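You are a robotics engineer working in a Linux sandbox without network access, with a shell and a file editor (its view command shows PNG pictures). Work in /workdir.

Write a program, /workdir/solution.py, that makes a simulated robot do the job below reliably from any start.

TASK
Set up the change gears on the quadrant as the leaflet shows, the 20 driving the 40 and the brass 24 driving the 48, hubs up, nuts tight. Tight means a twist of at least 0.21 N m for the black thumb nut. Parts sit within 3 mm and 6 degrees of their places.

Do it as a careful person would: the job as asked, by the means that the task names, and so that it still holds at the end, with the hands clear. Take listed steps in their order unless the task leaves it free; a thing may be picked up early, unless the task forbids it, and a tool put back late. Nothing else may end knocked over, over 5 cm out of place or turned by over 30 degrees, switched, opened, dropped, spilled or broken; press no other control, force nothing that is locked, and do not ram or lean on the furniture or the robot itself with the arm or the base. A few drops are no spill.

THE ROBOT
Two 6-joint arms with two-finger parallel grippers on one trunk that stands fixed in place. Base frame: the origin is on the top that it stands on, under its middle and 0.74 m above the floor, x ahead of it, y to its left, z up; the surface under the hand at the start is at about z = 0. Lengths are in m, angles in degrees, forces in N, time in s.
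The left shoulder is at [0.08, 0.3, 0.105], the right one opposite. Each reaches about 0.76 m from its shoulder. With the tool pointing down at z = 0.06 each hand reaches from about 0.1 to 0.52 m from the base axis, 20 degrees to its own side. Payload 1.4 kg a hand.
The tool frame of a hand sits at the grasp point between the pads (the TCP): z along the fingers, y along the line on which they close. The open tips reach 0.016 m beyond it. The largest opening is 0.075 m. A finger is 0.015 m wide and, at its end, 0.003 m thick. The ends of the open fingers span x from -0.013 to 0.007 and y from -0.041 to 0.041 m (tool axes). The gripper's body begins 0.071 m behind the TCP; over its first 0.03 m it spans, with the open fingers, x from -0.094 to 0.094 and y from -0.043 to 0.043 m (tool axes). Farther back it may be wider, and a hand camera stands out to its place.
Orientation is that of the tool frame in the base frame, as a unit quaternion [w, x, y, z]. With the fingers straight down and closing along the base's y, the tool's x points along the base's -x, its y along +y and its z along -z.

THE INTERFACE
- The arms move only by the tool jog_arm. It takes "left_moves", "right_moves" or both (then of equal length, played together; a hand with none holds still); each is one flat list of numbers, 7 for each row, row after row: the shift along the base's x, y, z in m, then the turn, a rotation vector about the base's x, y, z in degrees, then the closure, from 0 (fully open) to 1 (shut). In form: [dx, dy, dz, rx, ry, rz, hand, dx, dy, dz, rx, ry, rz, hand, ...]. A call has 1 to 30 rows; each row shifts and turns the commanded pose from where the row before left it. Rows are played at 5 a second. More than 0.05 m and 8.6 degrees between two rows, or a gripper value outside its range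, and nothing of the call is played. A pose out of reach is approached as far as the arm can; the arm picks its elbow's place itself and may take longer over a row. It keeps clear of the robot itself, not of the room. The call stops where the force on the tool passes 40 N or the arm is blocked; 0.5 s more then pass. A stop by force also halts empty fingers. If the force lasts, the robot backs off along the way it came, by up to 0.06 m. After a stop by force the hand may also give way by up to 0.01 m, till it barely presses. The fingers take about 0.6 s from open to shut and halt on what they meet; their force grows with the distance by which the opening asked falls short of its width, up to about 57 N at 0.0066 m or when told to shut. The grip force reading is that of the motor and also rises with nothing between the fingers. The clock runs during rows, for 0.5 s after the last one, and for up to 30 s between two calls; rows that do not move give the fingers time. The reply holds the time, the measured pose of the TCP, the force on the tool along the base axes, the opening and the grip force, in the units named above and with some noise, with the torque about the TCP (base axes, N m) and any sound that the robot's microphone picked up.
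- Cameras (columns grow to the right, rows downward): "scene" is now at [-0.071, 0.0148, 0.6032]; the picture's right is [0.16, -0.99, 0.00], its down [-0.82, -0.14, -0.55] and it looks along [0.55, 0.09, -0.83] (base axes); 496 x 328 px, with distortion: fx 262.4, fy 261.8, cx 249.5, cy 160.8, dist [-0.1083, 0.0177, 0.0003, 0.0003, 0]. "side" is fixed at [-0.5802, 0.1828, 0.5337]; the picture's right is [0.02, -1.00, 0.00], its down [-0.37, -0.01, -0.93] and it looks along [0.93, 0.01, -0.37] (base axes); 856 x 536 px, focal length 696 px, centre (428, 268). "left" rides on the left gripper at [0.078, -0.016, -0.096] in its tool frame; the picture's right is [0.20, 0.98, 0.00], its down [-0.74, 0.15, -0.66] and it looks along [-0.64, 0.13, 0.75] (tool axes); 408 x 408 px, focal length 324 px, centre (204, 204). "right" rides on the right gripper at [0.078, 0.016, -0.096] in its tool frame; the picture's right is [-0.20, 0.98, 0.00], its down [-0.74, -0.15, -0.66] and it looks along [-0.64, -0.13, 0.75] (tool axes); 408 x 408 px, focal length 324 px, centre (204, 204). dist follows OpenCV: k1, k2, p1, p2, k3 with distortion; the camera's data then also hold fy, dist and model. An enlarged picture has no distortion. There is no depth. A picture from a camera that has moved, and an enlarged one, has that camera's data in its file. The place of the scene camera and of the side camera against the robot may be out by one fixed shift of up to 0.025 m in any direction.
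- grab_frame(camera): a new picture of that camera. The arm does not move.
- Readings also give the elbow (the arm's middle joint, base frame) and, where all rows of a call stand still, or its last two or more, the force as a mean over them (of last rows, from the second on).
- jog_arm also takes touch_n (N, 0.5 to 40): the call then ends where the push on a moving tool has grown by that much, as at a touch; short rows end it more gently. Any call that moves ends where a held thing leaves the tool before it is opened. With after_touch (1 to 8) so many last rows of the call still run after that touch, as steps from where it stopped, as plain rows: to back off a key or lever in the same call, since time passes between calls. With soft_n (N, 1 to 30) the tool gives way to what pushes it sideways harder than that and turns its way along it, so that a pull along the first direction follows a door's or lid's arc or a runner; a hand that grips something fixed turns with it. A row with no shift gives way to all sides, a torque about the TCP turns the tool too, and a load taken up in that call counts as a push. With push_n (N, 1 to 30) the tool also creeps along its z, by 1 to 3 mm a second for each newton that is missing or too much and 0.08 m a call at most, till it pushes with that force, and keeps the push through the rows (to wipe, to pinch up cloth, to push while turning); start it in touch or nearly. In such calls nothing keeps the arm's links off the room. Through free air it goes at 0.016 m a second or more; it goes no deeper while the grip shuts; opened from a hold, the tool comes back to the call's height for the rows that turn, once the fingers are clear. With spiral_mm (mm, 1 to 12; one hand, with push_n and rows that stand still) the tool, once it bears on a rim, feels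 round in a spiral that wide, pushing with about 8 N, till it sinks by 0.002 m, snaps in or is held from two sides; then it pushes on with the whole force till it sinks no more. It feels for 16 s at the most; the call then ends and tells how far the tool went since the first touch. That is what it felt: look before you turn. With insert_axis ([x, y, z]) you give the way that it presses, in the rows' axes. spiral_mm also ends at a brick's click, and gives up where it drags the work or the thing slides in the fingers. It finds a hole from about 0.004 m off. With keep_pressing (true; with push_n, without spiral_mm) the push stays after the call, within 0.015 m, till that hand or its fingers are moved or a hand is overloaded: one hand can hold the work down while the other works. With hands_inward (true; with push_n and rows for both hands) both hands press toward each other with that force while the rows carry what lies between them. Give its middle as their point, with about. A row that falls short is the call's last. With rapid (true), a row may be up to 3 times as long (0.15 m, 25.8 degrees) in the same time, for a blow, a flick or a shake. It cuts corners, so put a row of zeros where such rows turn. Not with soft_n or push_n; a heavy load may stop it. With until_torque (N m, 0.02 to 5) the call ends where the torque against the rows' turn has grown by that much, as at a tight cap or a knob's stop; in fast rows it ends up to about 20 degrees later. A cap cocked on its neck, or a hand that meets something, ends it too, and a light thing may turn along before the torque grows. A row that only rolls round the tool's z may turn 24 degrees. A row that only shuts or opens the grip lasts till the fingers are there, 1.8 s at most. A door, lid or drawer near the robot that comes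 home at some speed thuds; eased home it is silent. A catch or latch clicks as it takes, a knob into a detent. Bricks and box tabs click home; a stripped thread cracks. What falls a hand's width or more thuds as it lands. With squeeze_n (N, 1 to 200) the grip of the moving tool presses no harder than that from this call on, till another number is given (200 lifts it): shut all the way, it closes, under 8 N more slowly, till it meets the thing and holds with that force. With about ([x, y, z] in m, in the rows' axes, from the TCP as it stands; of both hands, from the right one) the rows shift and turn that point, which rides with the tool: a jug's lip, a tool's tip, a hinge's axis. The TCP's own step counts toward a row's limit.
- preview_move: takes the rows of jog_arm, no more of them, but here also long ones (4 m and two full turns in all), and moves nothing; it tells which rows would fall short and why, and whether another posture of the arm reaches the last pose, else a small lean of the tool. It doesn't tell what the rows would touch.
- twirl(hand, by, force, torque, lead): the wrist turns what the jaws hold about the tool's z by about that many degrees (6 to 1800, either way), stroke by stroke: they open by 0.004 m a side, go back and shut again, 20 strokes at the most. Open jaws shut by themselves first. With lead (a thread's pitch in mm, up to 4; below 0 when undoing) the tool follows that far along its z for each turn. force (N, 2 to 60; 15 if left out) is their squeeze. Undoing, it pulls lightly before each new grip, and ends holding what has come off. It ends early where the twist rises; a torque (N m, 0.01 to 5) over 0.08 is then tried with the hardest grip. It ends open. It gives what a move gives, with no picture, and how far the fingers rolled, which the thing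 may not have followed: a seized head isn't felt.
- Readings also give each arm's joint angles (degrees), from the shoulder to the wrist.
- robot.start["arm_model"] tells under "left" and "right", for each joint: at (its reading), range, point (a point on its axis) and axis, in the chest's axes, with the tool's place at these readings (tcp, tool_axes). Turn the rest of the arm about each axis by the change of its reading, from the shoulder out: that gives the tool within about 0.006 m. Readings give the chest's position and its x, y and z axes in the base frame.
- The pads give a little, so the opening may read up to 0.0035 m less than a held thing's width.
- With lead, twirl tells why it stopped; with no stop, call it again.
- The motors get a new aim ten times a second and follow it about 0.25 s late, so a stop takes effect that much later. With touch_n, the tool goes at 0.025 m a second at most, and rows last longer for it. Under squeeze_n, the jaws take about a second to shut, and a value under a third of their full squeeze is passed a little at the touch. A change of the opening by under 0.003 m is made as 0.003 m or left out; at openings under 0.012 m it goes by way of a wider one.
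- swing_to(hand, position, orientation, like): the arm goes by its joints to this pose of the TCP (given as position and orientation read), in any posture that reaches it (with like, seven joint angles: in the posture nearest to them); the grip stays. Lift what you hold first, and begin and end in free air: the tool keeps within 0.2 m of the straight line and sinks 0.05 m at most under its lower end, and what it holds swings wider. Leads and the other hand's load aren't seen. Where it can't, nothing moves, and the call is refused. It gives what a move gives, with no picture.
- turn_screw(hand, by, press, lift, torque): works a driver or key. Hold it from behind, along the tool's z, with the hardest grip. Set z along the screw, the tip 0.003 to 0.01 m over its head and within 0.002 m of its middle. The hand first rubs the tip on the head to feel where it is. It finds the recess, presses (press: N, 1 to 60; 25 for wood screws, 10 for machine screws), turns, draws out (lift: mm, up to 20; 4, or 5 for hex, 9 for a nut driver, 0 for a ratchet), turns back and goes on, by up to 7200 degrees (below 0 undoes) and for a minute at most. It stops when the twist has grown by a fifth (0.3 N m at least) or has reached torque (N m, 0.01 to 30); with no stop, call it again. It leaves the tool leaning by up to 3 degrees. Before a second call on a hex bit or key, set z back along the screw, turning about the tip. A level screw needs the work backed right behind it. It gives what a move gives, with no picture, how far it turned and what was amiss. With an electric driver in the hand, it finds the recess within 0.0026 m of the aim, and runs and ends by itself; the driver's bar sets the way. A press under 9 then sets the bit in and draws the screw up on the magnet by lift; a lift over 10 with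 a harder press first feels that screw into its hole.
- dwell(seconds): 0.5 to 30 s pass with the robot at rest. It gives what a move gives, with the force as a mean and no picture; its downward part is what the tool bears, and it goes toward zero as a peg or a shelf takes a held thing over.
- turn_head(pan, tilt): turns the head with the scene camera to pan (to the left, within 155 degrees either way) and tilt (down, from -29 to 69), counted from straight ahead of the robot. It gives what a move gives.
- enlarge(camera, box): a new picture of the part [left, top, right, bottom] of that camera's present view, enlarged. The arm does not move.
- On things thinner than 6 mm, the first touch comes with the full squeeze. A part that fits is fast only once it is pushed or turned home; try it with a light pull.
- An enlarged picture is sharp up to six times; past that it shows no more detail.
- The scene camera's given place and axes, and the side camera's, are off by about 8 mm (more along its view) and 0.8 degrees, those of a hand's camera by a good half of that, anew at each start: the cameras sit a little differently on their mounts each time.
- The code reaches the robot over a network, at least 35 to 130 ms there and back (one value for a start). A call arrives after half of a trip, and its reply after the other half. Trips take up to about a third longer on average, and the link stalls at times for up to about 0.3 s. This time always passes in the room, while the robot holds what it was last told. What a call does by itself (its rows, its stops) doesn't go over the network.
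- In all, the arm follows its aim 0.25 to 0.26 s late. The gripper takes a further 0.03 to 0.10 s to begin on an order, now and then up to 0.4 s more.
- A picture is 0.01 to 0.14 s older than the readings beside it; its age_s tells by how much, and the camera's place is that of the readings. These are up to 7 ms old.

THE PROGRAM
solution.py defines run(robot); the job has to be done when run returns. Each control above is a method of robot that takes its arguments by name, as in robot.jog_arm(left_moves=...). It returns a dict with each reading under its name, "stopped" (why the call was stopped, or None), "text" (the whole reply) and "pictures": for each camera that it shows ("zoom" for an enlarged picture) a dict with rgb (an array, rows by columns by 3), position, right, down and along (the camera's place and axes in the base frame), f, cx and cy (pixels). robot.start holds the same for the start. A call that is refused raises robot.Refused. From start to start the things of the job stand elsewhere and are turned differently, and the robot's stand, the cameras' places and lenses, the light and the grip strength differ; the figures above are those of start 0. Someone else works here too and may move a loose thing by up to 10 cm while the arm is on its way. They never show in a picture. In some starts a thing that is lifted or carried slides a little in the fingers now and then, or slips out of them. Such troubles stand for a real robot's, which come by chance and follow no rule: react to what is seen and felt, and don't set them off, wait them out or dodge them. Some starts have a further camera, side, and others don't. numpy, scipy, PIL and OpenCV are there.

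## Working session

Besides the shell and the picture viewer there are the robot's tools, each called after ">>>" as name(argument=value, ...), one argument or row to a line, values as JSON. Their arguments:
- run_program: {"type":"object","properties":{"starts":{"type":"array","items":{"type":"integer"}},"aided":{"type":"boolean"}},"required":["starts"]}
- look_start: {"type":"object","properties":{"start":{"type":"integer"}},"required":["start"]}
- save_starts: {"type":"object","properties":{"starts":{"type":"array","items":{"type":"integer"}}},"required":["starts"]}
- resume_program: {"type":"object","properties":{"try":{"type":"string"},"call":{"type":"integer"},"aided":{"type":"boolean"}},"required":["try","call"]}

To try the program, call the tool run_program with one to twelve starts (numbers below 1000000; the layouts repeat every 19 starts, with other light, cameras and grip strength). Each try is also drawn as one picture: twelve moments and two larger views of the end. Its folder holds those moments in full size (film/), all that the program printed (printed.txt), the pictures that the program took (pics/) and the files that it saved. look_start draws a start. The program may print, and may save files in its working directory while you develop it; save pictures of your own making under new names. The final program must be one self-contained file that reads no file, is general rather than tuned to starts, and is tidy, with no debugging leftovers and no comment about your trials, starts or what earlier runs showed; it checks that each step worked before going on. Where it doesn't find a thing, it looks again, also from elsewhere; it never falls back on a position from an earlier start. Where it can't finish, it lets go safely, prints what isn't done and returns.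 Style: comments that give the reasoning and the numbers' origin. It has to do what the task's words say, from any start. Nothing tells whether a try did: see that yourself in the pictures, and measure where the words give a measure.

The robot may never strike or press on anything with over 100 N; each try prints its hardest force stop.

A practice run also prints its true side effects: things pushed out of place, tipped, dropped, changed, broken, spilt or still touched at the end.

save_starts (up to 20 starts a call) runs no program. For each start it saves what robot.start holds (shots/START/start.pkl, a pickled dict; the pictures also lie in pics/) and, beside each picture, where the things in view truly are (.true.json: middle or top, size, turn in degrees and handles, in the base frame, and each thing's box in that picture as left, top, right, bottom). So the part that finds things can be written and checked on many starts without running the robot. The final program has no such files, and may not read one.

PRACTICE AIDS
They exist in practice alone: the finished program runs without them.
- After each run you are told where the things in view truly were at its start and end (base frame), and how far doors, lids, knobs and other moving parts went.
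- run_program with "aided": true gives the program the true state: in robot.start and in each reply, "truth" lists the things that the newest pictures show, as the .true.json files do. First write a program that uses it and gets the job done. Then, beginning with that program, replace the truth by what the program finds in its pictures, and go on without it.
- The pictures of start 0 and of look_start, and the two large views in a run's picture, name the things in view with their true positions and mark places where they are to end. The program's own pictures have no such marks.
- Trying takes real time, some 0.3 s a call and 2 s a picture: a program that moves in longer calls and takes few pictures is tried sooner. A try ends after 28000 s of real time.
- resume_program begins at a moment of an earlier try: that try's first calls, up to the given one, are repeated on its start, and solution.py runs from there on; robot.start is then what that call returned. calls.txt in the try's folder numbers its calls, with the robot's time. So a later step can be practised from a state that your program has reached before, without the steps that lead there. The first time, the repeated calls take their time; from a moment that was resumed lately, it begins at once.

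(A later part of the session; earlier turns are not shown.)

>>> run_program(
  starts=[344,354,355,356,357,358,359,360,361,362,363,364],
)

```text
start 344: the program ran to its end; ended at 2468 s after 1306 calls; force stops 0; side effects: none; picture: runs/039_start344/film.png
truly, at the start (base frame, m): keyed bush middle [0.518, 0.07, 0.022], turned 59.0 degrees; gear washer middle [0.226, 0.031, 0.023], turned -146.0 degrees; keyed bush middle [0.279, 0.346, 0.022], turned -106.0 degrees; gear washer middle [0.186, 0.004, 0.023], turned -146.0 degrees; keyed bush middle [0.638, 0.286, 0.022], turned 131.0 degrees; gear washer middle [0.147, -0.023, 0.023], turned -146.0 degrees; twenty tooth gear middle [0.423, 0.552, 0.01], turned -47.0 degrees; forty tooth gear middle [0.722, 0.495, 0.01], turned 146.0 degrees; twenty-four tooth gear middle [0.545, 0.218, 0.01], turned -79.0 degrees; forty-eight tooth gear middle [0.359, -0.038, 0.01], turned -126.0 degrees; red gear spacer middle [0.317, -0.278, 0.01], turned -42.0 degrees; red gear spacer middle [0.127, -0.123, 0.01], turned 39.0 degrees; black thumb nut middle [0.302, 0.234, 0.009], turned 106.0 degrees; black thumb nut middle [0.222, 0.203, 0.009], turned -29.0 degrees; black thumb nut middle [0.221, -0.109, 0.009], turned -59.0 degrees; thirty-two tooth gear middle [0.721, 0.311, 0.01], turned -132.0 degrees
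truly, at the end (base frame, m): keyed bush middle [0.455, 0.228, 0.056], turned 169.0 degrees; gear washer middle [0.455, 0.229, 0.081], turned -146.0 degrees; keyed bush middle [0.403, 0.198, 0.056], turned 178.0 degrees; gear washer middle [0.403, 0.198, 0.081], turned -11.0 degrees; keyed bush middle [0.364, 0.137, 0.056], turned 150.0 degrees; gear washer middle [0.364, 0.138, 0.081], turned -102.0 degrees; twenty tooth gear middle [0.456, 0.228, 0.048], turned 168.0 degrees; forty tooth gear middle [0.403, 0.198, 0.048], turned -179.0 degrees; twenty-four tooth gear middle [0.403, 0.198, 0.068], turned 179.0 degrees; forty-eight tooth gear middle [0.364, 0.138, 0.068], turned 150.0 degrees; red gear spacer middle [0.455, 0.228, 0.068], turned 169.0 degrees; red gear spacer middle [0.364, 0.138, 0.048], turned 150.0 degrees; black thumb nut middle [0.455, 0.228, 0.093], turned 133.0 degrees; black thumb nut middle [0.403, 0.198, 0.093], turned 46.0 degrees; black thumb nut middle [0.364, 0.137, 0.093], turned 50.0 degrees; peg strip middle [0.185, 0.004, 0.012], turned -146.0 degrees
The change gears are set up and the nuts are tight.

start 354: the program ran to its end; ended at 2409 s after 1280 calls; force stops 0; side effects: none; picture: runs/039_start354/film.png
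truly, at the start (base frame, m): keyed bush middle [0.519, 0.306, 0.022], turned -153.0 degrees; gear washer middle [0.169, 0.114, 0.023], turned -115.0 degrees; keyed bush middle [0.672, 0.221, 0.022], turned 17.0 degrees; gear washer middle [0.149, 0.07, 0.023], turned -115.0 degrees; keyed bush middle [0.395, 0.394, 0.022], turned -108.0 degrees; gear washer middle [0.128, 0.027, 0.023], turned -115.0 degrees; twenty tooth gear middle [0.707, 0.45, 0.01], turned -124.0 degrees; forty tooth gear middle [0.243, 0.393, 0.01], turned -143.0 degrees; twenty-four tooth gear middle [0.569, 0.22, 0.01], turned -71.0 degrees; forty-eight tooth gear middle [0.447, 0.027, 0.01], turned -135.0 degrees; red gear spacer middle [0.243, -0.032, 0.01], turned -136.0 degrees; red gear spacer middle [0.221, -0.099, 0.01], turned 133.0 degrees; black thumb nut middle [0.302, 0.248, 0.009], turned 1.0 degrees; black thumb nut middle [0.151, -0.092, 0.009], turned 112.0 degrees; black thumb nut middle [0.298, -0.062, 0.009], turned 123.0 degrees; thirty-two tooth gear middle [0.721, 0.311, 0.01], turned -132.0 degrees
truly, at the end (base frame, m): keyed bush middle [0.456, 0.228, 0.056], turned -176.0 degrees; gear washer middle [0.456, 0.229, 0.081], turned -71.0 degrees; keyed bush middle [0.364, 0.137, 0.056], turned 135.0 degrees; gear washer middle [0.403, 0.197, 0.081], turned -11.0 degrees; keyed bush middle [0.403, 0.198, 0.056], turned 176.0 degrees; gear washer middle [0.364, 0.137, 0.081], turned -74.0 degrees; twenty tooth gear middle [0.456, 0.228, 0.048], turned -177.0 degrees; forty tooth gear middle [0.404, 0.198, 0.048], turned 174.0 degrees; twenty-four tooth gear middle [0.404, 0.198, 0.068], turned 178.0 degrees; forty-eight tooth gear middle [0.364, 0.137, 0.068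], turned 136.0 degrees; red gear spacer middle [0.364, 0.137, 0.048], turned 136.0 degrees; red gear spacer middle [0.456, 0.228, 0.068], turned -177.0 degrees; black thumb nut middle [0.455, 0.228, 0.093], turned 54.0 degrees; black thumb nut middle [0.364, 0.137, 0.093], turned -132.0 degrees; black thumb nut middle [0.403, 0.198, 0.093], turned -126.0 degrees; gear leaflet middle [0.621, -0.027, 0.133], turned -135.0 degrees
Trouble: the spacer is not where it was
Trouble: the left arm stopped in row 10 (left hand): the held thing left the tool; the commanded pose is now the measured one
The change gears are set up and the nuts are tight.

start 355: the program ran to its end; ended at 2379 s after 1234 calls; force stops 0; side effects: none; picture: runs/039_start355/film.png
truly, at the start (base frame, m): keyed bush middle [0.54, 0.21, 0.022], turned 60.0 degrees; gear washer middle [0.205, 0.097, 0.023], turned -131.0 degrees; keyed bush middle [0.281, 0.418, 0.022], turned 167.0 degrees; gear washer middle [0.173, 0.061, 0.023], turned -131.0 degrees; keyed bush middle [0.474, 0.471, 0.022], turned 90.0 degrees; gear washer middle [0.141, 0.025, 0.023], turned -131.0 degrees; twenty tooth gear middle [0.525, 0.118, 0.01], turned 162.0 degrees; forty tooth gear middle [0.692, 0.437, 0.01], turned 107.0 degrees; twenty-four tooth gear middle [0.486, 0.325, 0.01], turned -173.0 degrees; forty-eight tooth gear middle [0.414, 0.027, 0.01], turned -170.0 degrees; red gear spacer middle [0.185, -0.042, 0.01], turned -151.0 degrees; red gear spacer middle [0.273, -0.131, 0.01], turned 104.0 degrees; black thumb nut middle [0.375, -0.172, 0.009], turned -141.0 degrees; black thumb nut middle [0.332, -0.056, 0.009], turned 108.0 degrees; black thumb nut middle [0.243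, 0.274, 0.009], turned -100.0 degrees; gear leaflet middle [0.642, -0.004, 0.133], turned -135.0 degrees
truly, at the end (base frame, m): keyed bush middle [0.456, 0.228, 0.056], turned 151.0 degrees; gear washer middle [0.455, 0.229, 0.081], turned -57.0 degrees; keyed bush middle [0.403, 0.198, 0.056], turned 161.0 degrees; gear washer middle [0.403, 0.198, 0.081], turned -12.0 degrees; keyed bush middle [0.363, 0.137, 0.056], turned 146.0 degrees; gear washer middle [0.364, 0.138, 0.081], turned -87.0 degrees; twenty tooth gear middle [0.456, 0.228, 0.048], turned 152.0 degrees; forty tooth gear middle [0.403, 0.197, 0.048], turned 162.0 degrees; twenty-four tooth gear middle [0.403, 0.198, 0.068], turned 160.0 degrees; forty-eight tooth gear middle [0.363, 0.137, 0.068], turned 144.0 degrees; red gear spacer middle [0.363, 0.137, 0.048], turned 144.0 degrees; red gear spacer middle [0.455, 0.228, 0.068], turned 152.0 degrees; black thumb nut middle [0.364, 0.137, 0.093], turned -4.0 degrees; black thumb nut middle [0.403, 0.198, 0.093], turned -147.0 degrees; black thumb nut middle [0.455, 0.228, 0.093], turned -51.0 degrees; peg strip middle [0.172, 0.062, 0.012], turned -131.0 degrees
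The change gears are set up and the nuts are tight.

start 356: the program ran to its end; ended at 2633 s after 1362 calls; force stops 0; side effects: none; picture: runs/039_start356/film.png
truly, at the start (base frame, m): keyed bush middle [0.619, 0.342, 0.022], turned -138.0 degrees; gear washer middle [0.252, 0.009, 0.023], turned -138.0 degrees; keyed bush middle [0.349, 0.519, 0.022], turned 77.0 degrees; gear washer middle [0.217, -0.023, 0.023], turned -138.0 degrees; keyed bush middle [0.553, 0.353, 0.022], turned -142.0 degrees; gear washer middle [0.181, -0.055, 0.023], turned -138.0 degrees; twenty tooth gear middle [0.716, 0.473, 0.01], turned -163.0 degrees; forty tooth gear middle [0.575, 0.466, 0.01], turned 168.0 degrees; twenty-four tooth gear middle [0.56, 0.178, 0.01], turned 156.0 degrees; forty-eight tooth gear middle [0.258, 0.251, 0.01], turned 31.0 degrees; red gear spacer middle [0.34, 0.083, 0.01], turned -24.0 degrees; red gear spacer middle [0.418, -0.029, 0.01], turned 28.0 degrees; black thumb nut middle [0.493, 0.056, 0.009], turned 58.0 degrees; black thumb nut middle [0.346, 0.368, 0.009], turned -152.0 degrees; black thumb nut middle [0.203, 0.169, 0.009], turned -156.0 degrees; peg strip middle [0.217, -0.023, 0.012], turned -138.0 degrees
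truly, at the end (base frame, m): keyed bush middle [0.403, 0.198, 0.056], turned 157.0 degrees; gear washer middle [0.455, 0.229, 0.081], turned -65.0 degrees; keyed bush middle [0.364, 0.137, 0.056], turned 132.0 degrees; gear washer middle [0.403, 0.199, 0.081], turned -17.0 degrees; keyed bush middle [0.456, 0.228, 0.056], turned -175.0 degrees; gear washer middle [0.364, 0.138, 0.081], turned -94.0 degrees; twenty tooth gear middle [0.456, 0.229, 0.048], turned -176.0 degrees; forty tooth gear middle [0.403, 0.198, 0.048], turned 156.0 degrees; twenty-four tooth gear middle [0.403, 0.199, 0.068], turned 157.0 degrees; forty-eight tooth gear middle [0.364, 0.138, 0.068], turned 131.0 degrees; red gear spacer middle [0.364, 0.137, 0.048], turned 134.0 degrees; red gear spacer middle [0.455, 0.228, 0.068], turned -173.0 degrees; black thumb nut middle [0.455, 0.228, 0.093], turned -72.0 degrees; black thumb nut middle [0.403, 0.198, 0.093], turned -92.0 degrees; black thumb nut middle [0.364, 0.137, 0.093], turned -78.0 degrees; peg strip middle [0.216, -0.022, 0.012], turned -138.0 degrees
Trouble: the 20-tooth gear is not seen in the hand
Trouble: the left arm stopped in row 8 (left hand): the held thing left the tool; the commanded pose is now the measured one
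Trouble: the left arm stopped in row 13 (left hand): the held thing left the tool; the commanded pose is now the measured one
Trouble: the nut is not where it was
Trouble: the left arm stopped in row 12 (left hand): the held thing left the tool; the commanded pose is now the measured one
The change gears are set up and the nuts are tight.

start 357: the program ran to its end; ended at 2377 s after 1294 calls; force stops 0; side effects: none; picture: runs/039_start357/film.png
truly, at the start (base frame, m): keyed bush middle [0.477, 0.47, 0.022], turned 77.0 degrees; gear washer middle [0.164, 0.105, 0.023], turned -121.0 degrees; keyed bush middle [0.441, 0.304, 0.022], turned 108.0 degrees; gear washer middle [0.139, 0.064, 0.023], turned -121.0 degrees; keyed bush middle [0.326, 0.547, 0.022], turned 141.0 degrees; gear washer middle [0.114, 0.023, 0.023], turned -121.0 degrees; twenty tooth gear middle [0.663, 0.497, 0.01], turned 36.0 degrees; forty tooth gear middle [0.539, 0.61, 0.01], turned 156.0 degrees; twenty-four tooth gear middle [0.321, 0.381, 0.01], turned -61.0 degrees; forty-eight tooth gear middle [0.296, -0.025, 0.01], turned -43.0 degrees; red gear spacer middle [0.227, -0.138, 0.01], turned 162.0 degrees; red gear spacer middle [0.144, -0.116, 0.01], turned -75.0 degrees; black thumb nut middle [0.44, 0.112, 0.009], turned 131.0 degrees; black thumb nut middle [0.289, 0.125, 0.009], turned -120.0 degrees; black thumb nut middle [0.282, 0.303, 0.009], turned 168.0 degrees; thirty-two tooth gear middle [0.686, 0.346, 0.01], turned -132.0 degrees
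truly, at the end (base frame, m): keyed bush middle [0.367, 0.233, 0.056], turned 132.0 degrees; gear washer middle [0.42, 0.264, 0.081], turned -47.0 degrees; keyed bush middle [0.42, 0.264, 0.056], turned 175.0 degrees; gear washer middle [0.368, 0.233, 0.081], turned -17.0 degrees; keyed bush middle [0.328, 0.172, 0.056], turned 140.0 degrees; gear washer middle [0.328, 0.173, 0.081], turned -77.0 degrees; twenty tooth gear middle [0.42, 0.264, 0.048], turned 175.0 degrees; forty tooth gear middle [0.367, 0.234, 0.048], turned 134.0 degrees; twenty-four tooth gear middle [0.367, 0.233, 0.068], turned 131.0 degrees; forty-eight tooth gear middle [0.328, 0.173, 0.068], turned 144.0 degrees; red gear spacer middle [0.328, 0.172, 0.048], turned 140.0 degrees; red gear spacer middle [0.42, 0.264, 0.068], turned 176.0 degrees; black thumb nut middle [0.328, 0.173, 0.093], turned -158.0 degrees; black thumb nut middle [0.42, 0.264, 0.093], turned 54.0 degrees; black thumb nut middle [0.368, 0.233, 0.093], turned -138.0 degrees; gear leaflet middle [0.575, -0.009, 0.133], turned -134.0 degrees
Trouble: the bush did not sit right on stud A
The change gears are set up and the nuts are tight.

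start 358: the program ran to its end; ended at 2395 s after 1231 calls; force stops 0; side effects: none; picture: runs/039_start358/film.png
truly, at the start (base frame, m): keyed bush middle [0.629, 0.195, 0.022], turned -61.0 degrees; gear washer middle [0.234, 0.05, 0.023], turned -137.0 degrees; keyed bush middle [0.366, 0.489, 0.022], turned -18.0 degrees; gear washer middle [0.199, 0.017, 0.023], turned -137.0 degrees; keyed bush middle [0.308, 0.242, 0.022], turned 162.0 degrees; gear washer middle [0.164, -0.015, 0.023], turned -137.0 degrees; twenty tooth gear middle [0.435, 0.338, 0.01], turned 10.0 degrees; forty tooth gear middle [0.636, 0.459, 0.01], turned -169.0 degrees; twenty-four tooth gear middle [0.525, 0.234, 0.01], turned 64.0 degrees; forty-eight tooth gear middle [0.482, 0.099, 0.01], turned 99.0 degrees; red gear spacer middle [0.217, -0.166, 0.01], turned 91.0 degrees; red gear spacer middle [0.275, 0.129, 0.01], turned -49.0 degrees; black thumb nut middle [0.346, 0.018, 0.009], turned -10.0 degrees; black thumb nut middle [0.304, 0.085, 0.009], turned 127.0 degrees; black thumb nut middle [0.336, -0.221, 0.009], turned -21.0 degrees; thirty-two tooth gear middle [0.721, 0.311, 0.01], turned -132.0 degrees
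truly, at the end (base frame, m): keyed bush middle [0.403, 0.198, 0.056], turned 125.0 degrees; gear washer middle [0.456, 0.229, 0.081], turned -47.0 degrees; keyed bush middle [0.364, 0.137, 0.056], turned 168.0 degrees; gear washer middle [0.403, 0.198, 0.081], turned -17.0 degrees; keyed bush middle [0.456, 0.228, 0.056], turned 171.0 degrees; gear washer middle [0.364, 0.137, 0.081], turned -92.0 degrees; twenty tooth gear middle [0.456, 0.228, 0.048], turned 171.0 degrees; forty tooth gear middle [0.403, 0.198, 0.048], turned 126.0 degrees; twenty-four tooth gear middle [0.404, 0.198, 0.068], turned 125.0 degrees; forty-eight tooth gear middle [0.364, 0.137, 0.068], turned 169.0 degrees; red gear spacer middle [0.456, 0.228, 0.068], turned 171.0 degrees; red gear spacer middle [0.364, 0.137, 0.048], turned 168.0 degrees; black thumb nut middle [0.403, 0.198, 0.093], turned 91.0 degrees; black thumb nut middle [0.455, 0.228, 0.093], turned -17.0 degrees; black thumb nut middle [0.364, 0.137, 0.093], turned 112.0 degrees; peg strip middle [0.199, 0.018, 0.012], turned -137.0 degrees
The change gears are set up and the nuts are tight.

start 359: the program ran to its end; ended at 2658 s after 1481 calls; force stops 0; side effects: none; picture: runs/039_start359/film.png
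truly, at the start (base frame, m): keyed bush middle [0.569, 0.409, 0.022], turned -164.0 degrees; gear washer middle [0.252, -0.007, 0.023], turned -142.0 degrees; keyed bush middle [0.617, 0.369, 0.022], turned -144.0 degrees; gear washer middle [0.214, -0.037, 0.023], turned -142.0 degrees; keyed bush middle [0.355, 0.494, 0.022], turned 74.0 degrees; gear washer middle [0.177, -0.067, 0.023], turned -142.0 degrees; twenty tooth gear middle [0.439, 0.365, 0.01], turned 168.0 degrees; forty tooth gear middle [0.638, 0.243, 0.01], turned -36.0 degrees; twenty-four tooth gear middle [0.532, 0.278, 0.01], turned 81.0 degrees; forty-eight tooth gear middle [0.263, -0.154, 0.01], turned -161.0 degrees; red gear spacer middle [0.392, 0.023, 0.01], turned -168.0 degrees; red gear spacer middle [0.087, -0.126, 0.01], turned 57.0 degrees; black thumb nut middle [0.339, 0.106, 0.009], turned -41.0 degrees; black thumb nut middle [0.149, 0.055, 0.009], turned -10.0 degrees; black thumb nut middle [0.54, 0.138, 0.009], turned 167.0 degrees; peg strip middle [0.214, -0.037, 0.012], turned -142.0 degrees
truly, at the end (base frame, m): keyed bush middle [0.455, 0.229, 0.056], turned 152.0 degrees; gear washer middle [0.456, 0.229, 0.081], turned -68.0 degrees; keyed bush middle [0.403, 0.198, 0.056], turned 165.0 degrees; gear washer middle [0.403, 0.198, 0.081], turned -21.0 degrees; keyed bush middle [0.364, 0.137, 0.056], turned 137.0 degrees; gear washer middle [0.364, 0.137, 0.081], turned -96.0 degrees; twenty tooth gear middle [0.455, 0.228, 0.048], turned 150.0 degrees; forty tooth gear middle [0.403, 0.199, 0.048], turned 163.0 degrees; twenty-four tooth gear middle [0.403, 0.198, 0.068], turned 163.0 degrees; forty-eight tooth gear middle [0.364, 0.137, 0.068], turned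 135.0 degrees; red gear spacer middle [0.364, 0.137, 0.048], turned 136.0 degrees; red gear spacer middle [0.456, 0.229, 0.068], turned 153.0 degrees; black thumb nut middle [0.455, 0.228, 0.093], turned 64.0 degrees; black thumb nut middle [0.364, 0.137, 0.093], turned 98.0 degrees; black thumb nut middle [0.403, 0.198, 0.093], turned -157.0 degrees; peg strip middle [0.214, -0.036, 0.012], turned -141.0 degrees
Trouble: the left arm stopped in row 11 (left hand): the held thing left the tool; the commanded pose is now the measured one
The change gears are set up and the nuts are tight.

start 360: the program ran to its end; ended at 2693 s after 1425 calls; force stops 0; side effects: none; picture: runs/039_start360/film.png
truly, at the start (base frame, m): keyed bush middle [0.407, 0.308, 0.022], turned -105.0 degrees; gear washer middle [0.183, 0.078, 0.023], turned -126.0 degrees; keyed bush middle [0.454, 0.256, 0.022], turned -64.0 degrees; gear washer middle [0.155, 0.039, 0.023], turned -126.0 degrees; keyed bush middle [0.485, 0.601, 0.022], turned -48.0 degrees; gear washer middle [0.127, 0.0, 0.023], turned -126.0 degrees; twenty tooth gear middle [0.422, 0.498, 0.01], turned -44.0 degrees; forty tooth gear middle [0.534, 0.42, 0.01], turned 66.0 degrees; twenty-four tooth gear middle [0.27, 0.345, 0.01], turned 144.0 degrees; forty-eight tooth gear middle [0.339, 0.019, 0.01], turned 52.0 degrees; red gear spacer middle [0.134, 0.141, 0.01], turned -37.0 degrees; red gear spacer middle [0.25, -0.077, 0.01], turned -24.0 degrees; black thumb nut middle [0.467, 0.199, 0.009], turned -30.0 degrees; black thumb nut middle [0.118, 0.225, 0.009], turned 167.0 degrees; black thumb nut middle [0.253, -0.291, 0.009], turned -174.0 degrees; thirty-two tooth gear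 middle [0.651, 0.311, 0.01], turned -132.0 degrees
truly, at the end (base frame, m): keyed bush middle [0.385, 0.228, 0.056], turned 179.0 degrees; gear washer middle [0.384, 0.228, 0.081], turned -48.0 degrees; keyed bush middle [0.332, 0.198, 0.056], turned 168.0 degrees; gear washer middle [0.332, 0.198, 0.081], turned -107.0 degrees; keyed bush middle [0.293, 0.137, 0.056], turned 141.0 degrees; gear washer middle [0.293, 0.138, 0.081], turned -82.0 degrees; twenty tooth gear middle [0.385, 0.228, 0.048], turned 178.0 degrees; forty tooth gear middle [0.333, 0.198, 0.048], turned 167.0 degrees; twenty-four tooth gear middle [0.333, 0.198, 0.068], turned 167.0 degrees; forty-eight tooth gear middle [0.293, 0.137, 0.068], turned 141.0 degrees; red gear spacer middle [0.293, 0.137, 0.048], turned 141.0 degrees; red gear spacer middle [0.385, 0.228, 0.068], turned 178.0 degrees; black thumb nut middle [0.385, 0.228, 0.093], turned 31.0 degrees; black thumb nut middle [0.332, 0.198, 0.093], turned -64.0 degrees; black thumb nut middle [0.293, 0.137, 0.093], turned -21.0 degrees; gear leaflet middle [0.515, -0.062, 0.133], turned -137.0 degrees
Trouble: the left arm stopped in row 17 (left hand): the held thing left the tool; the commanded pose is now the measured one
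The change gears are set up and the nuts are tight.

start 361: the program ran to its end; ended at 2342 s after 1197 calls; force stops 0; side effects: none; picture: runs/039_start361/film.png
truly, at the start (base frame, m): keyed bush middle [0.324, 0.422, 0.022], turned -97.0 degrees; gear washer middle [0.242, -0.023, 0.023], turned -142.0 degrees; keyed bush middle [0.4, 0.309, 0.022], turned 38.0 degrees; gear washer middle [0.204, -0.053, 0.023], turned -142.0 degrees; keyed bush middle [0.333, 0.273, 0.022], turned 61.0 degrees; gear washer middle [0.167, -0.083, 0.023], turned -142.0 degrees; twenty tooth gear middle [0.574, 0.445, 0.01], turned 73.0 degrees; forty tooth gear middle [0.496, 0.365, 0.01], turned 119.0 degrees; twenty-four tooth gear middle [0.517, 0.132, 0.01], turned 42.0 degrees; forty-eight tooth gear middle [0.325, -0.085, 0.01], turned -126.0 degrees; red gear spacer middle [0.179, -0.182, 0.01], turned -141.0 degrees; red gear spacer middle [0.449, 0.045, 0.01], turned -76.0 degrees; black thumb nut middle [0.287, 0.034, 0.009], turned 21.0 degrees; black thumb nut middle [0.395, -0.002, 0.009], turned -144.0 degrees; black thumb nut middle [0.252, -0.162, 0.009], turned 41.0 degrees; peg strip middle [0.204, -0.053, 0.012], turned -142.0 degrees
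truly, at the end (base frame, m): keyed bush middle [0.328, 0.102, 0.056], turned 148.0 degrees; gear washer middle [0.421, 0.193, 0.081], turned -66.0 degrees; keyed bush middle [0.368, 0.162, 0.056], turned 148.0 degrees; gear washer middle [0.368, 0.163, 0.081], turned -6.0 degrees; keyed bush middle [0.42, 0.193, 0.056], turned 148.0 degrees; gear washer middle [0.328, 0.102, 0.081], turned -111.0 degrees; twenty tooth gear middle [0.42, 0.194, 0.048], turned 148.0 degrees; forty tooth gear middle [0.368, 0.162, 0.048], turned 148.0 degrees; twenty-four tooth gear middle [0.368, 0.163, 0.068], turned 152.0 degrees; forty-eight tooth gear middle [0.328, 0.102, 0.068], turned 148.0 degrees; red gear spacer middle [0.42, 0.193, 0.068], turned 148.0 degrees; red gear spacer middle [0.329, 0.102, 0.048], turned 149.0 degrees; black thumb nut middle [0.42, 0.193, 0.093], turned 135.0 degrees; black thumb nut middle [0.368, 0.163, 0.093], turned -57.0 degrees; black thumb nut middle [0.328, 0.102, 0.093], turned 141.0 degrees; peg strip middle [0.203, -0.053, 0.012], turned -142.0 degrees
The change gears are set up and the nuts are tight.

start 362: the program ran to its end; ended at 2556 s after 1281 calls; force stops 0; side effects: none; picture: runs/039_start362/film.png
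truly, at the start (base frame, m): keyed bush middle [0.464, 0.361, 0.022], turned 36.0 degrees; gear washer middle [0.176, -0.021, 0.023], turned -155.0 degrees; keyed bush middle [0.592, 0.196, 0.022], turned -151.0 degrees; gear washer middle [0.132, -0.041, 0.023], turned -155.0 degrees; keyed bush middle [0.344, 0.297, 0.022], turned 163.0 degrees; gear washer middle [0.089, -0.062, 0.023], turned -155.0 degrees; twenty tooth gear middle [0.467, 0.547, 0.01], turned -133.0 degrees; forty tooth gear middle [0.497, 0.239, 0.01], turned -114.0 degrees; twenty-four tooth gear middle [0.432, 0.049, 0.01], turned 173.0 degrees; forty-eight tooth gear middle [0.281, -0.114, 0.01], turned -136.0 degrees; red gear spacer middle [0.365, -0.012, 0.01], turned 121.0 degrees; red gear spacer middle [0.074, 0.07, 0.01], turned -148.0 degrees; black thumb nut middle [0.021, -0.146, 0.009], turned 103.0 degrees; black thumb nut middle [0.16, -0.223, 0.009], turned -152.0 degrees; black thumb nut middle [0.417, 0.18, 0.009], turned -168.0 degrees; thirty-two tooth gear middle [0.651, 0.24, 0.01], turned -132.0 degrees
truly, at the end (base frame, m): keyed bush middle [0.332, 0.127, 0.056], turned 133.0 degrees; gear washer middle [0.385, 0.158, 0.081], turned -65.0 degrees; keyed bush middle [0.293, 0.066, 0.056], turned 153.0 degrees; gear washer middle [0.333, 0.127, 0.081], turned -125.0 degrees; keyed bush middle [0.385, 0.157, 0.056], turned 153.0 degrees; gear washer middle [0.293, 0.067, 0.081], turned -110.0 degrees; twenty tooth gear middle [0.385, 0.157, 0.048], turned 153.0 degrees; forty tooth gear middle [0.333, 0.127, 0.048], turned 134.0 degrees; twenty-four tooth gear middle [0.332, 0.127, 0.068], turned 134.0 degrees; forty-eight tooth gear middle [0.293, 0.066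, 0.068], turned 150.0 degrees; red gear spacer middle [0.293, 0.066, 0.048], turned 153.0 degrees; red gear spacer middle [0.385, 0.157, 0.068], turned 154.0 degrees; black thumb nut middle [0.293, 0.066, 0.093], turned -86.0 degrees; black thumb nut middle [0.332, 0.127, 0.093], turned 54.0 degrees; black thumb nut middle [0.385, 0.158, 0.093], turned -132.0 degrees; gear leaflet middle [0.541, -0.097, 0.133], turned -133.0 degrees
Trouble: the fingers did not get hold of the 20-tooth gear
Trouble: the 20-tooth gear is not where it was
Trouble: the left arm stopped in row 16 (left hand): the held thing left the tool; the commanded pose is now the measured one
The change gears are set up and the nuts are tight.

start 363: the program ran to its end; ended at 2455 s after 1259 calls; force stops 0; side effects: none; picture: runs/039_start363/film.png
truly, at the start (base frame, m): keyed bush middle [0.518, 0.07, 0.022], turned 59.0 degrees; gear washer middle [0.226, 0.031, 0.023], turned -146.0 degrees; keyed bush middle [0.279, 0.346, 0.022], turned -106.0 degrees; gear washer middle [0.186, 0.004, 0.023], turned -146.0 degrees; keyed bush middle [0.638, 0.286, 0.022], turned 131.0 degrees; gear washer middle [0.147, -0.023, 0.023], turned -146.0 degrees; twenty tooth gear middle [0.423, 0.552, 0.01], turned -47.0 degrees; forty tooth gear middle [0.722, 0.495, 0.01], turned 146.0 degrees; twenty-four tooth gear middle [0.545, 0.218, 0.01], turned -79.0 degrees; forty-eight tooth gear middle [0.359, -0.038, 0.01], turned -126.0 degrees; red gear spacer middle [0.317, -0.278, 0.01], turned -42.0 degrees; red gear spacer middle [0.127, -0.123, 0.01], turned 39.0 degrees; black thumb nut middle [0.302, 0.234, 0.009], turned 106.0 degrees; black thumb nut middle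 [0.222, 0.203, 0.009], turned -29.0 degrees; black thumb nut middle [0.221, -0.109, 0.009], turned -59.0 degrees; thirty-two tooth gear middle [0.721, 0.311, 0.01], turned -132.0 degrees
truly, at the end (base frame, m): keyed bush middle [0.456, 0.228, 0.056], turned 162.0 degrees; gear washer middle [0.455, 0.228, 0.081], turned -147.0 degrees; keyed bush middle [0.403, 0.198, 0.056], turned 178.0 degrees; gear washer middle [0.403, 0.198, 0.081], turned -11.0 degrees; keyed bush middle [0.364, 0.137, 0.056], turned 149.0 degrees; gear washer middle [0.363, 0.137, 0.081], turned -102.0 degrees; twenty tooth gear middle [0.456, 0.228, 0.048], turned 162.0 degrees; forty tooth gear middle [0.403, 0.198, 0.048], turned 175.0 degrees; twenty-four tooth gear middle [0.403, 0.198, 0.068], turned 178.0 degrees; forty-eight tooth gear middle [0.364, 0.137, 0.068], turned 150.0 degrees; red gear spacer middle [0.456, 0.228, 0.068], turned 163.0 degrees; red gear spacer middle [0.364, 0.138, 0.048], turned 148.0 degrees; black thumb nut middle [0.455, 0.228, 0.093], turned 134.0 degrees; black thumb nut middle [0.403, 0.198, 0.093], turned 59.0 degrees; black thumb nut middle [0.364, 0.137, 0.093], turned 49.0 degrees; peg strip middle [0.186, 0.004, 0.012], turned -146.0 degrees
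The change gears are set up and the nuts are tight.

start 364: the program ran to its end; ended at 2723 s after 1404 calls; force stops 0; side effects: none; picture: runs/039_start364/film.png
truly, at the start (base frame, m): keyed bush middle [0.473, 0.496, 0.022], turned 160.0 degrees; gear washer middle [0.317, 0.069, 0.023], turned -138.0 degrees; keyed bush middle [0.459, 0.358, 0.022], turned 55.0 degrees; gear washer middle [0.281, 0.037, 0.023], turned -138.0 degrees; keyed bush middle [0.617, 0.23, 0.022], turned -178.0 degrees; gear washer middle [0.246, 0.005, 0.023], turned -138.0 degrees; twenty tooth gear middle [0.28, 0.388, 0.01], turned 43.0 degrees; forty tooth gear middle [0.667, 0.462, 0.01], turned -76.0 degrees; twenty-four tooth gear middle [0.534, 0.16, 0.01], turned 7.0 degrees; forty-eight tooth gear middle [0.345, -0.055, 0.01], turned -129.0 degrees; red gear spacer middle [0.278, 0.168, 0.01], turned -67.0 degrees; red gear spacer middle [0.253, -0.248, 0.01], turned -137.0 degrees; black thumb nut middle [0.332, 0.271, 0.009], turned -129.0 degrees; black thumb nut middle [0.082, -0.042, 0.009], turned 137.0 degrees; black thumb nut middle [0.151, 0.17, 0.009], turned 10.0 degrees; peg strip middle [0.281, 0.037, 0.012], turned -138.0 degrees
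truly, at the end (base frame, m): keyed bush middle [0.364, 0.137, 0.056], turned 147.0 degrees; gear washer middle [0.456, 0.229, 0.081], turned -49.0 degrees; keyed bush middle [0.456, 0.228, 0.056], turned 167.0 degrees; gear washer middle [0.403, 0.198, 0.081], turned -108.0 degrees; keyed bush middle [0.403, 0.198, 0.056], turned 176.0 degrees; gear washer middle [0.364, 0.137, 0.081], turned -109.0 degrees; twenty tooth gear middle [0.456, 0.228, 0.048], turned 168.0 degrees; forty tooth gear middle [0.403, 0.198, 0.048], turned 172.0 degrees; twenty-four tooth gear middle [0.403, 0.198, 0.068], turned 175.0 degrees; forty-eight tooth gear middle [0.363, 0.137, 0.068], turned 144.0 degrees; red gear spacer middle [0.364, 0.137, 0.048], turned 147.0 degrees; red gear spacer middle [0.456, 0.229, 0.068], turned 168.0 degrees; black thumb nut middle [0.455, 0.228, 0.093], turned -83.0 degrees; black thumb nut middle [0.364, 0.137, 0.093], turned 112.0 degrees; black thumb nut middle [0.403, 0.198, 0.093], turned -86.0 degrees; peg strip middle [0.281, 0.037, 0.012], turned -138.0 degrees
Trouble: the bush is not seen in the hand
Trouble: the left arm stopped in row 10 (left hand): the held thing left the tool; the commanded pose is now the measured one
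The change gears are set up and the nuts are tight.
```

View /workdir/runs/039_start356/film.png

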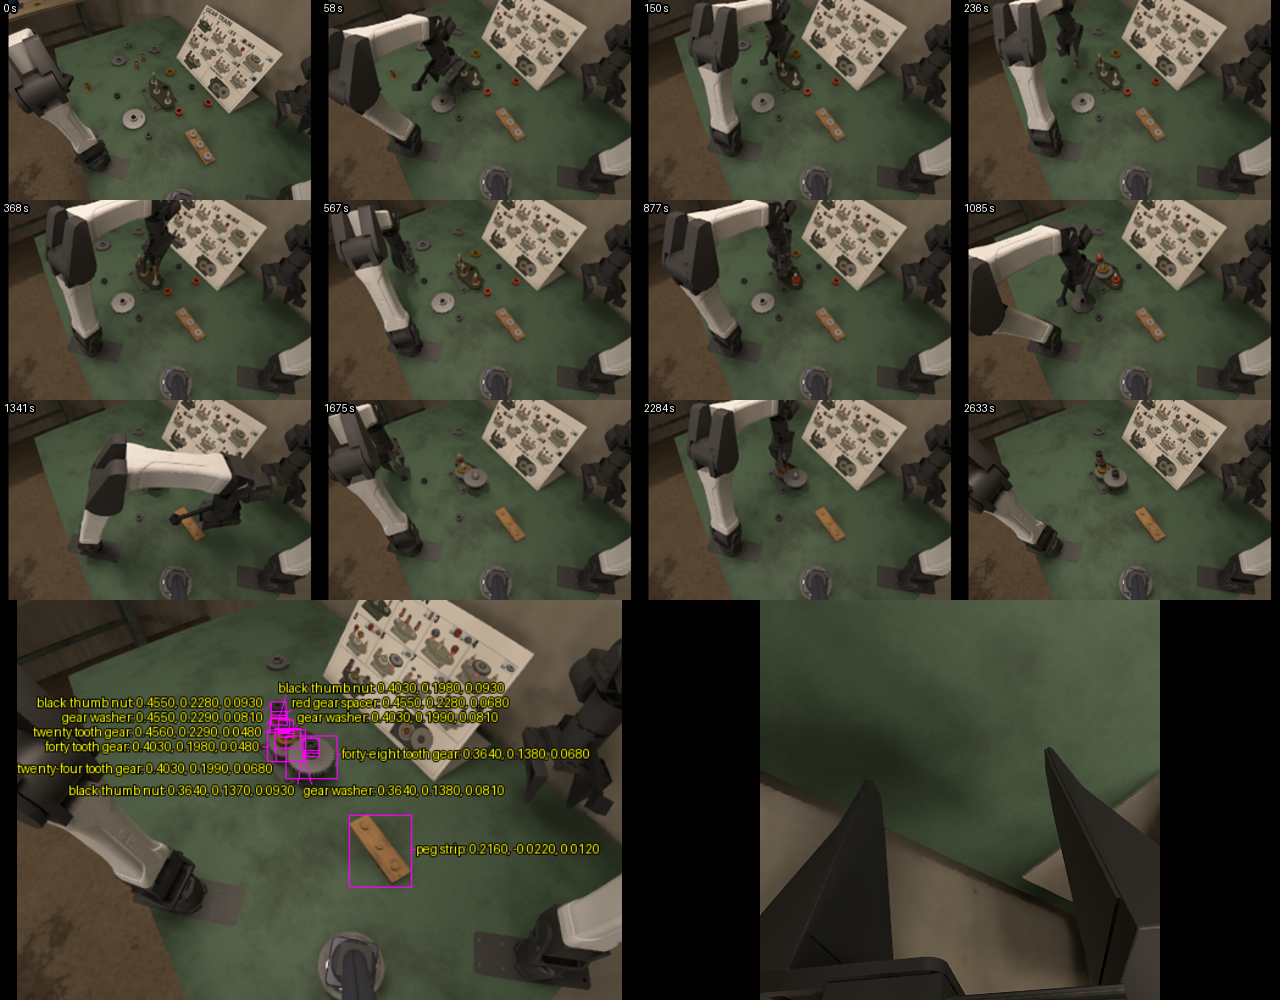

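```bash
cd /workdir; cmp solution.py runs/039_start364/solution.py && cmp solution.py my/solution_039.py && echo identical; cat runs/039_start*/printed.txt | sed -E 's/in row [0-9]+/in row N/' | sort | uniq -c; grep -l "held thing left" runs/039_start*/printed.txt | wc -l
```

```text
identical
     12 The change gears are set up and the nuts are tight.
      1 Trouble: the 20-tooth gear is not seen in the hand
      1 Trouble: the 20-tooth gear is not where it was
      1 Trouble: the bush did not sit right on stud A
      1 Trouble: the bush is not seen in the hand
      1 Trouble: the fingers did not get hold of the 20-tooth gear
      8 Trouble: the left arm stopped in row N (left hand): the held thing left the tool; the commanded pose is now the measured one
      1 Trouble: the nut is not where it was
      1 Trouble: the spacer is not where it was
6
```

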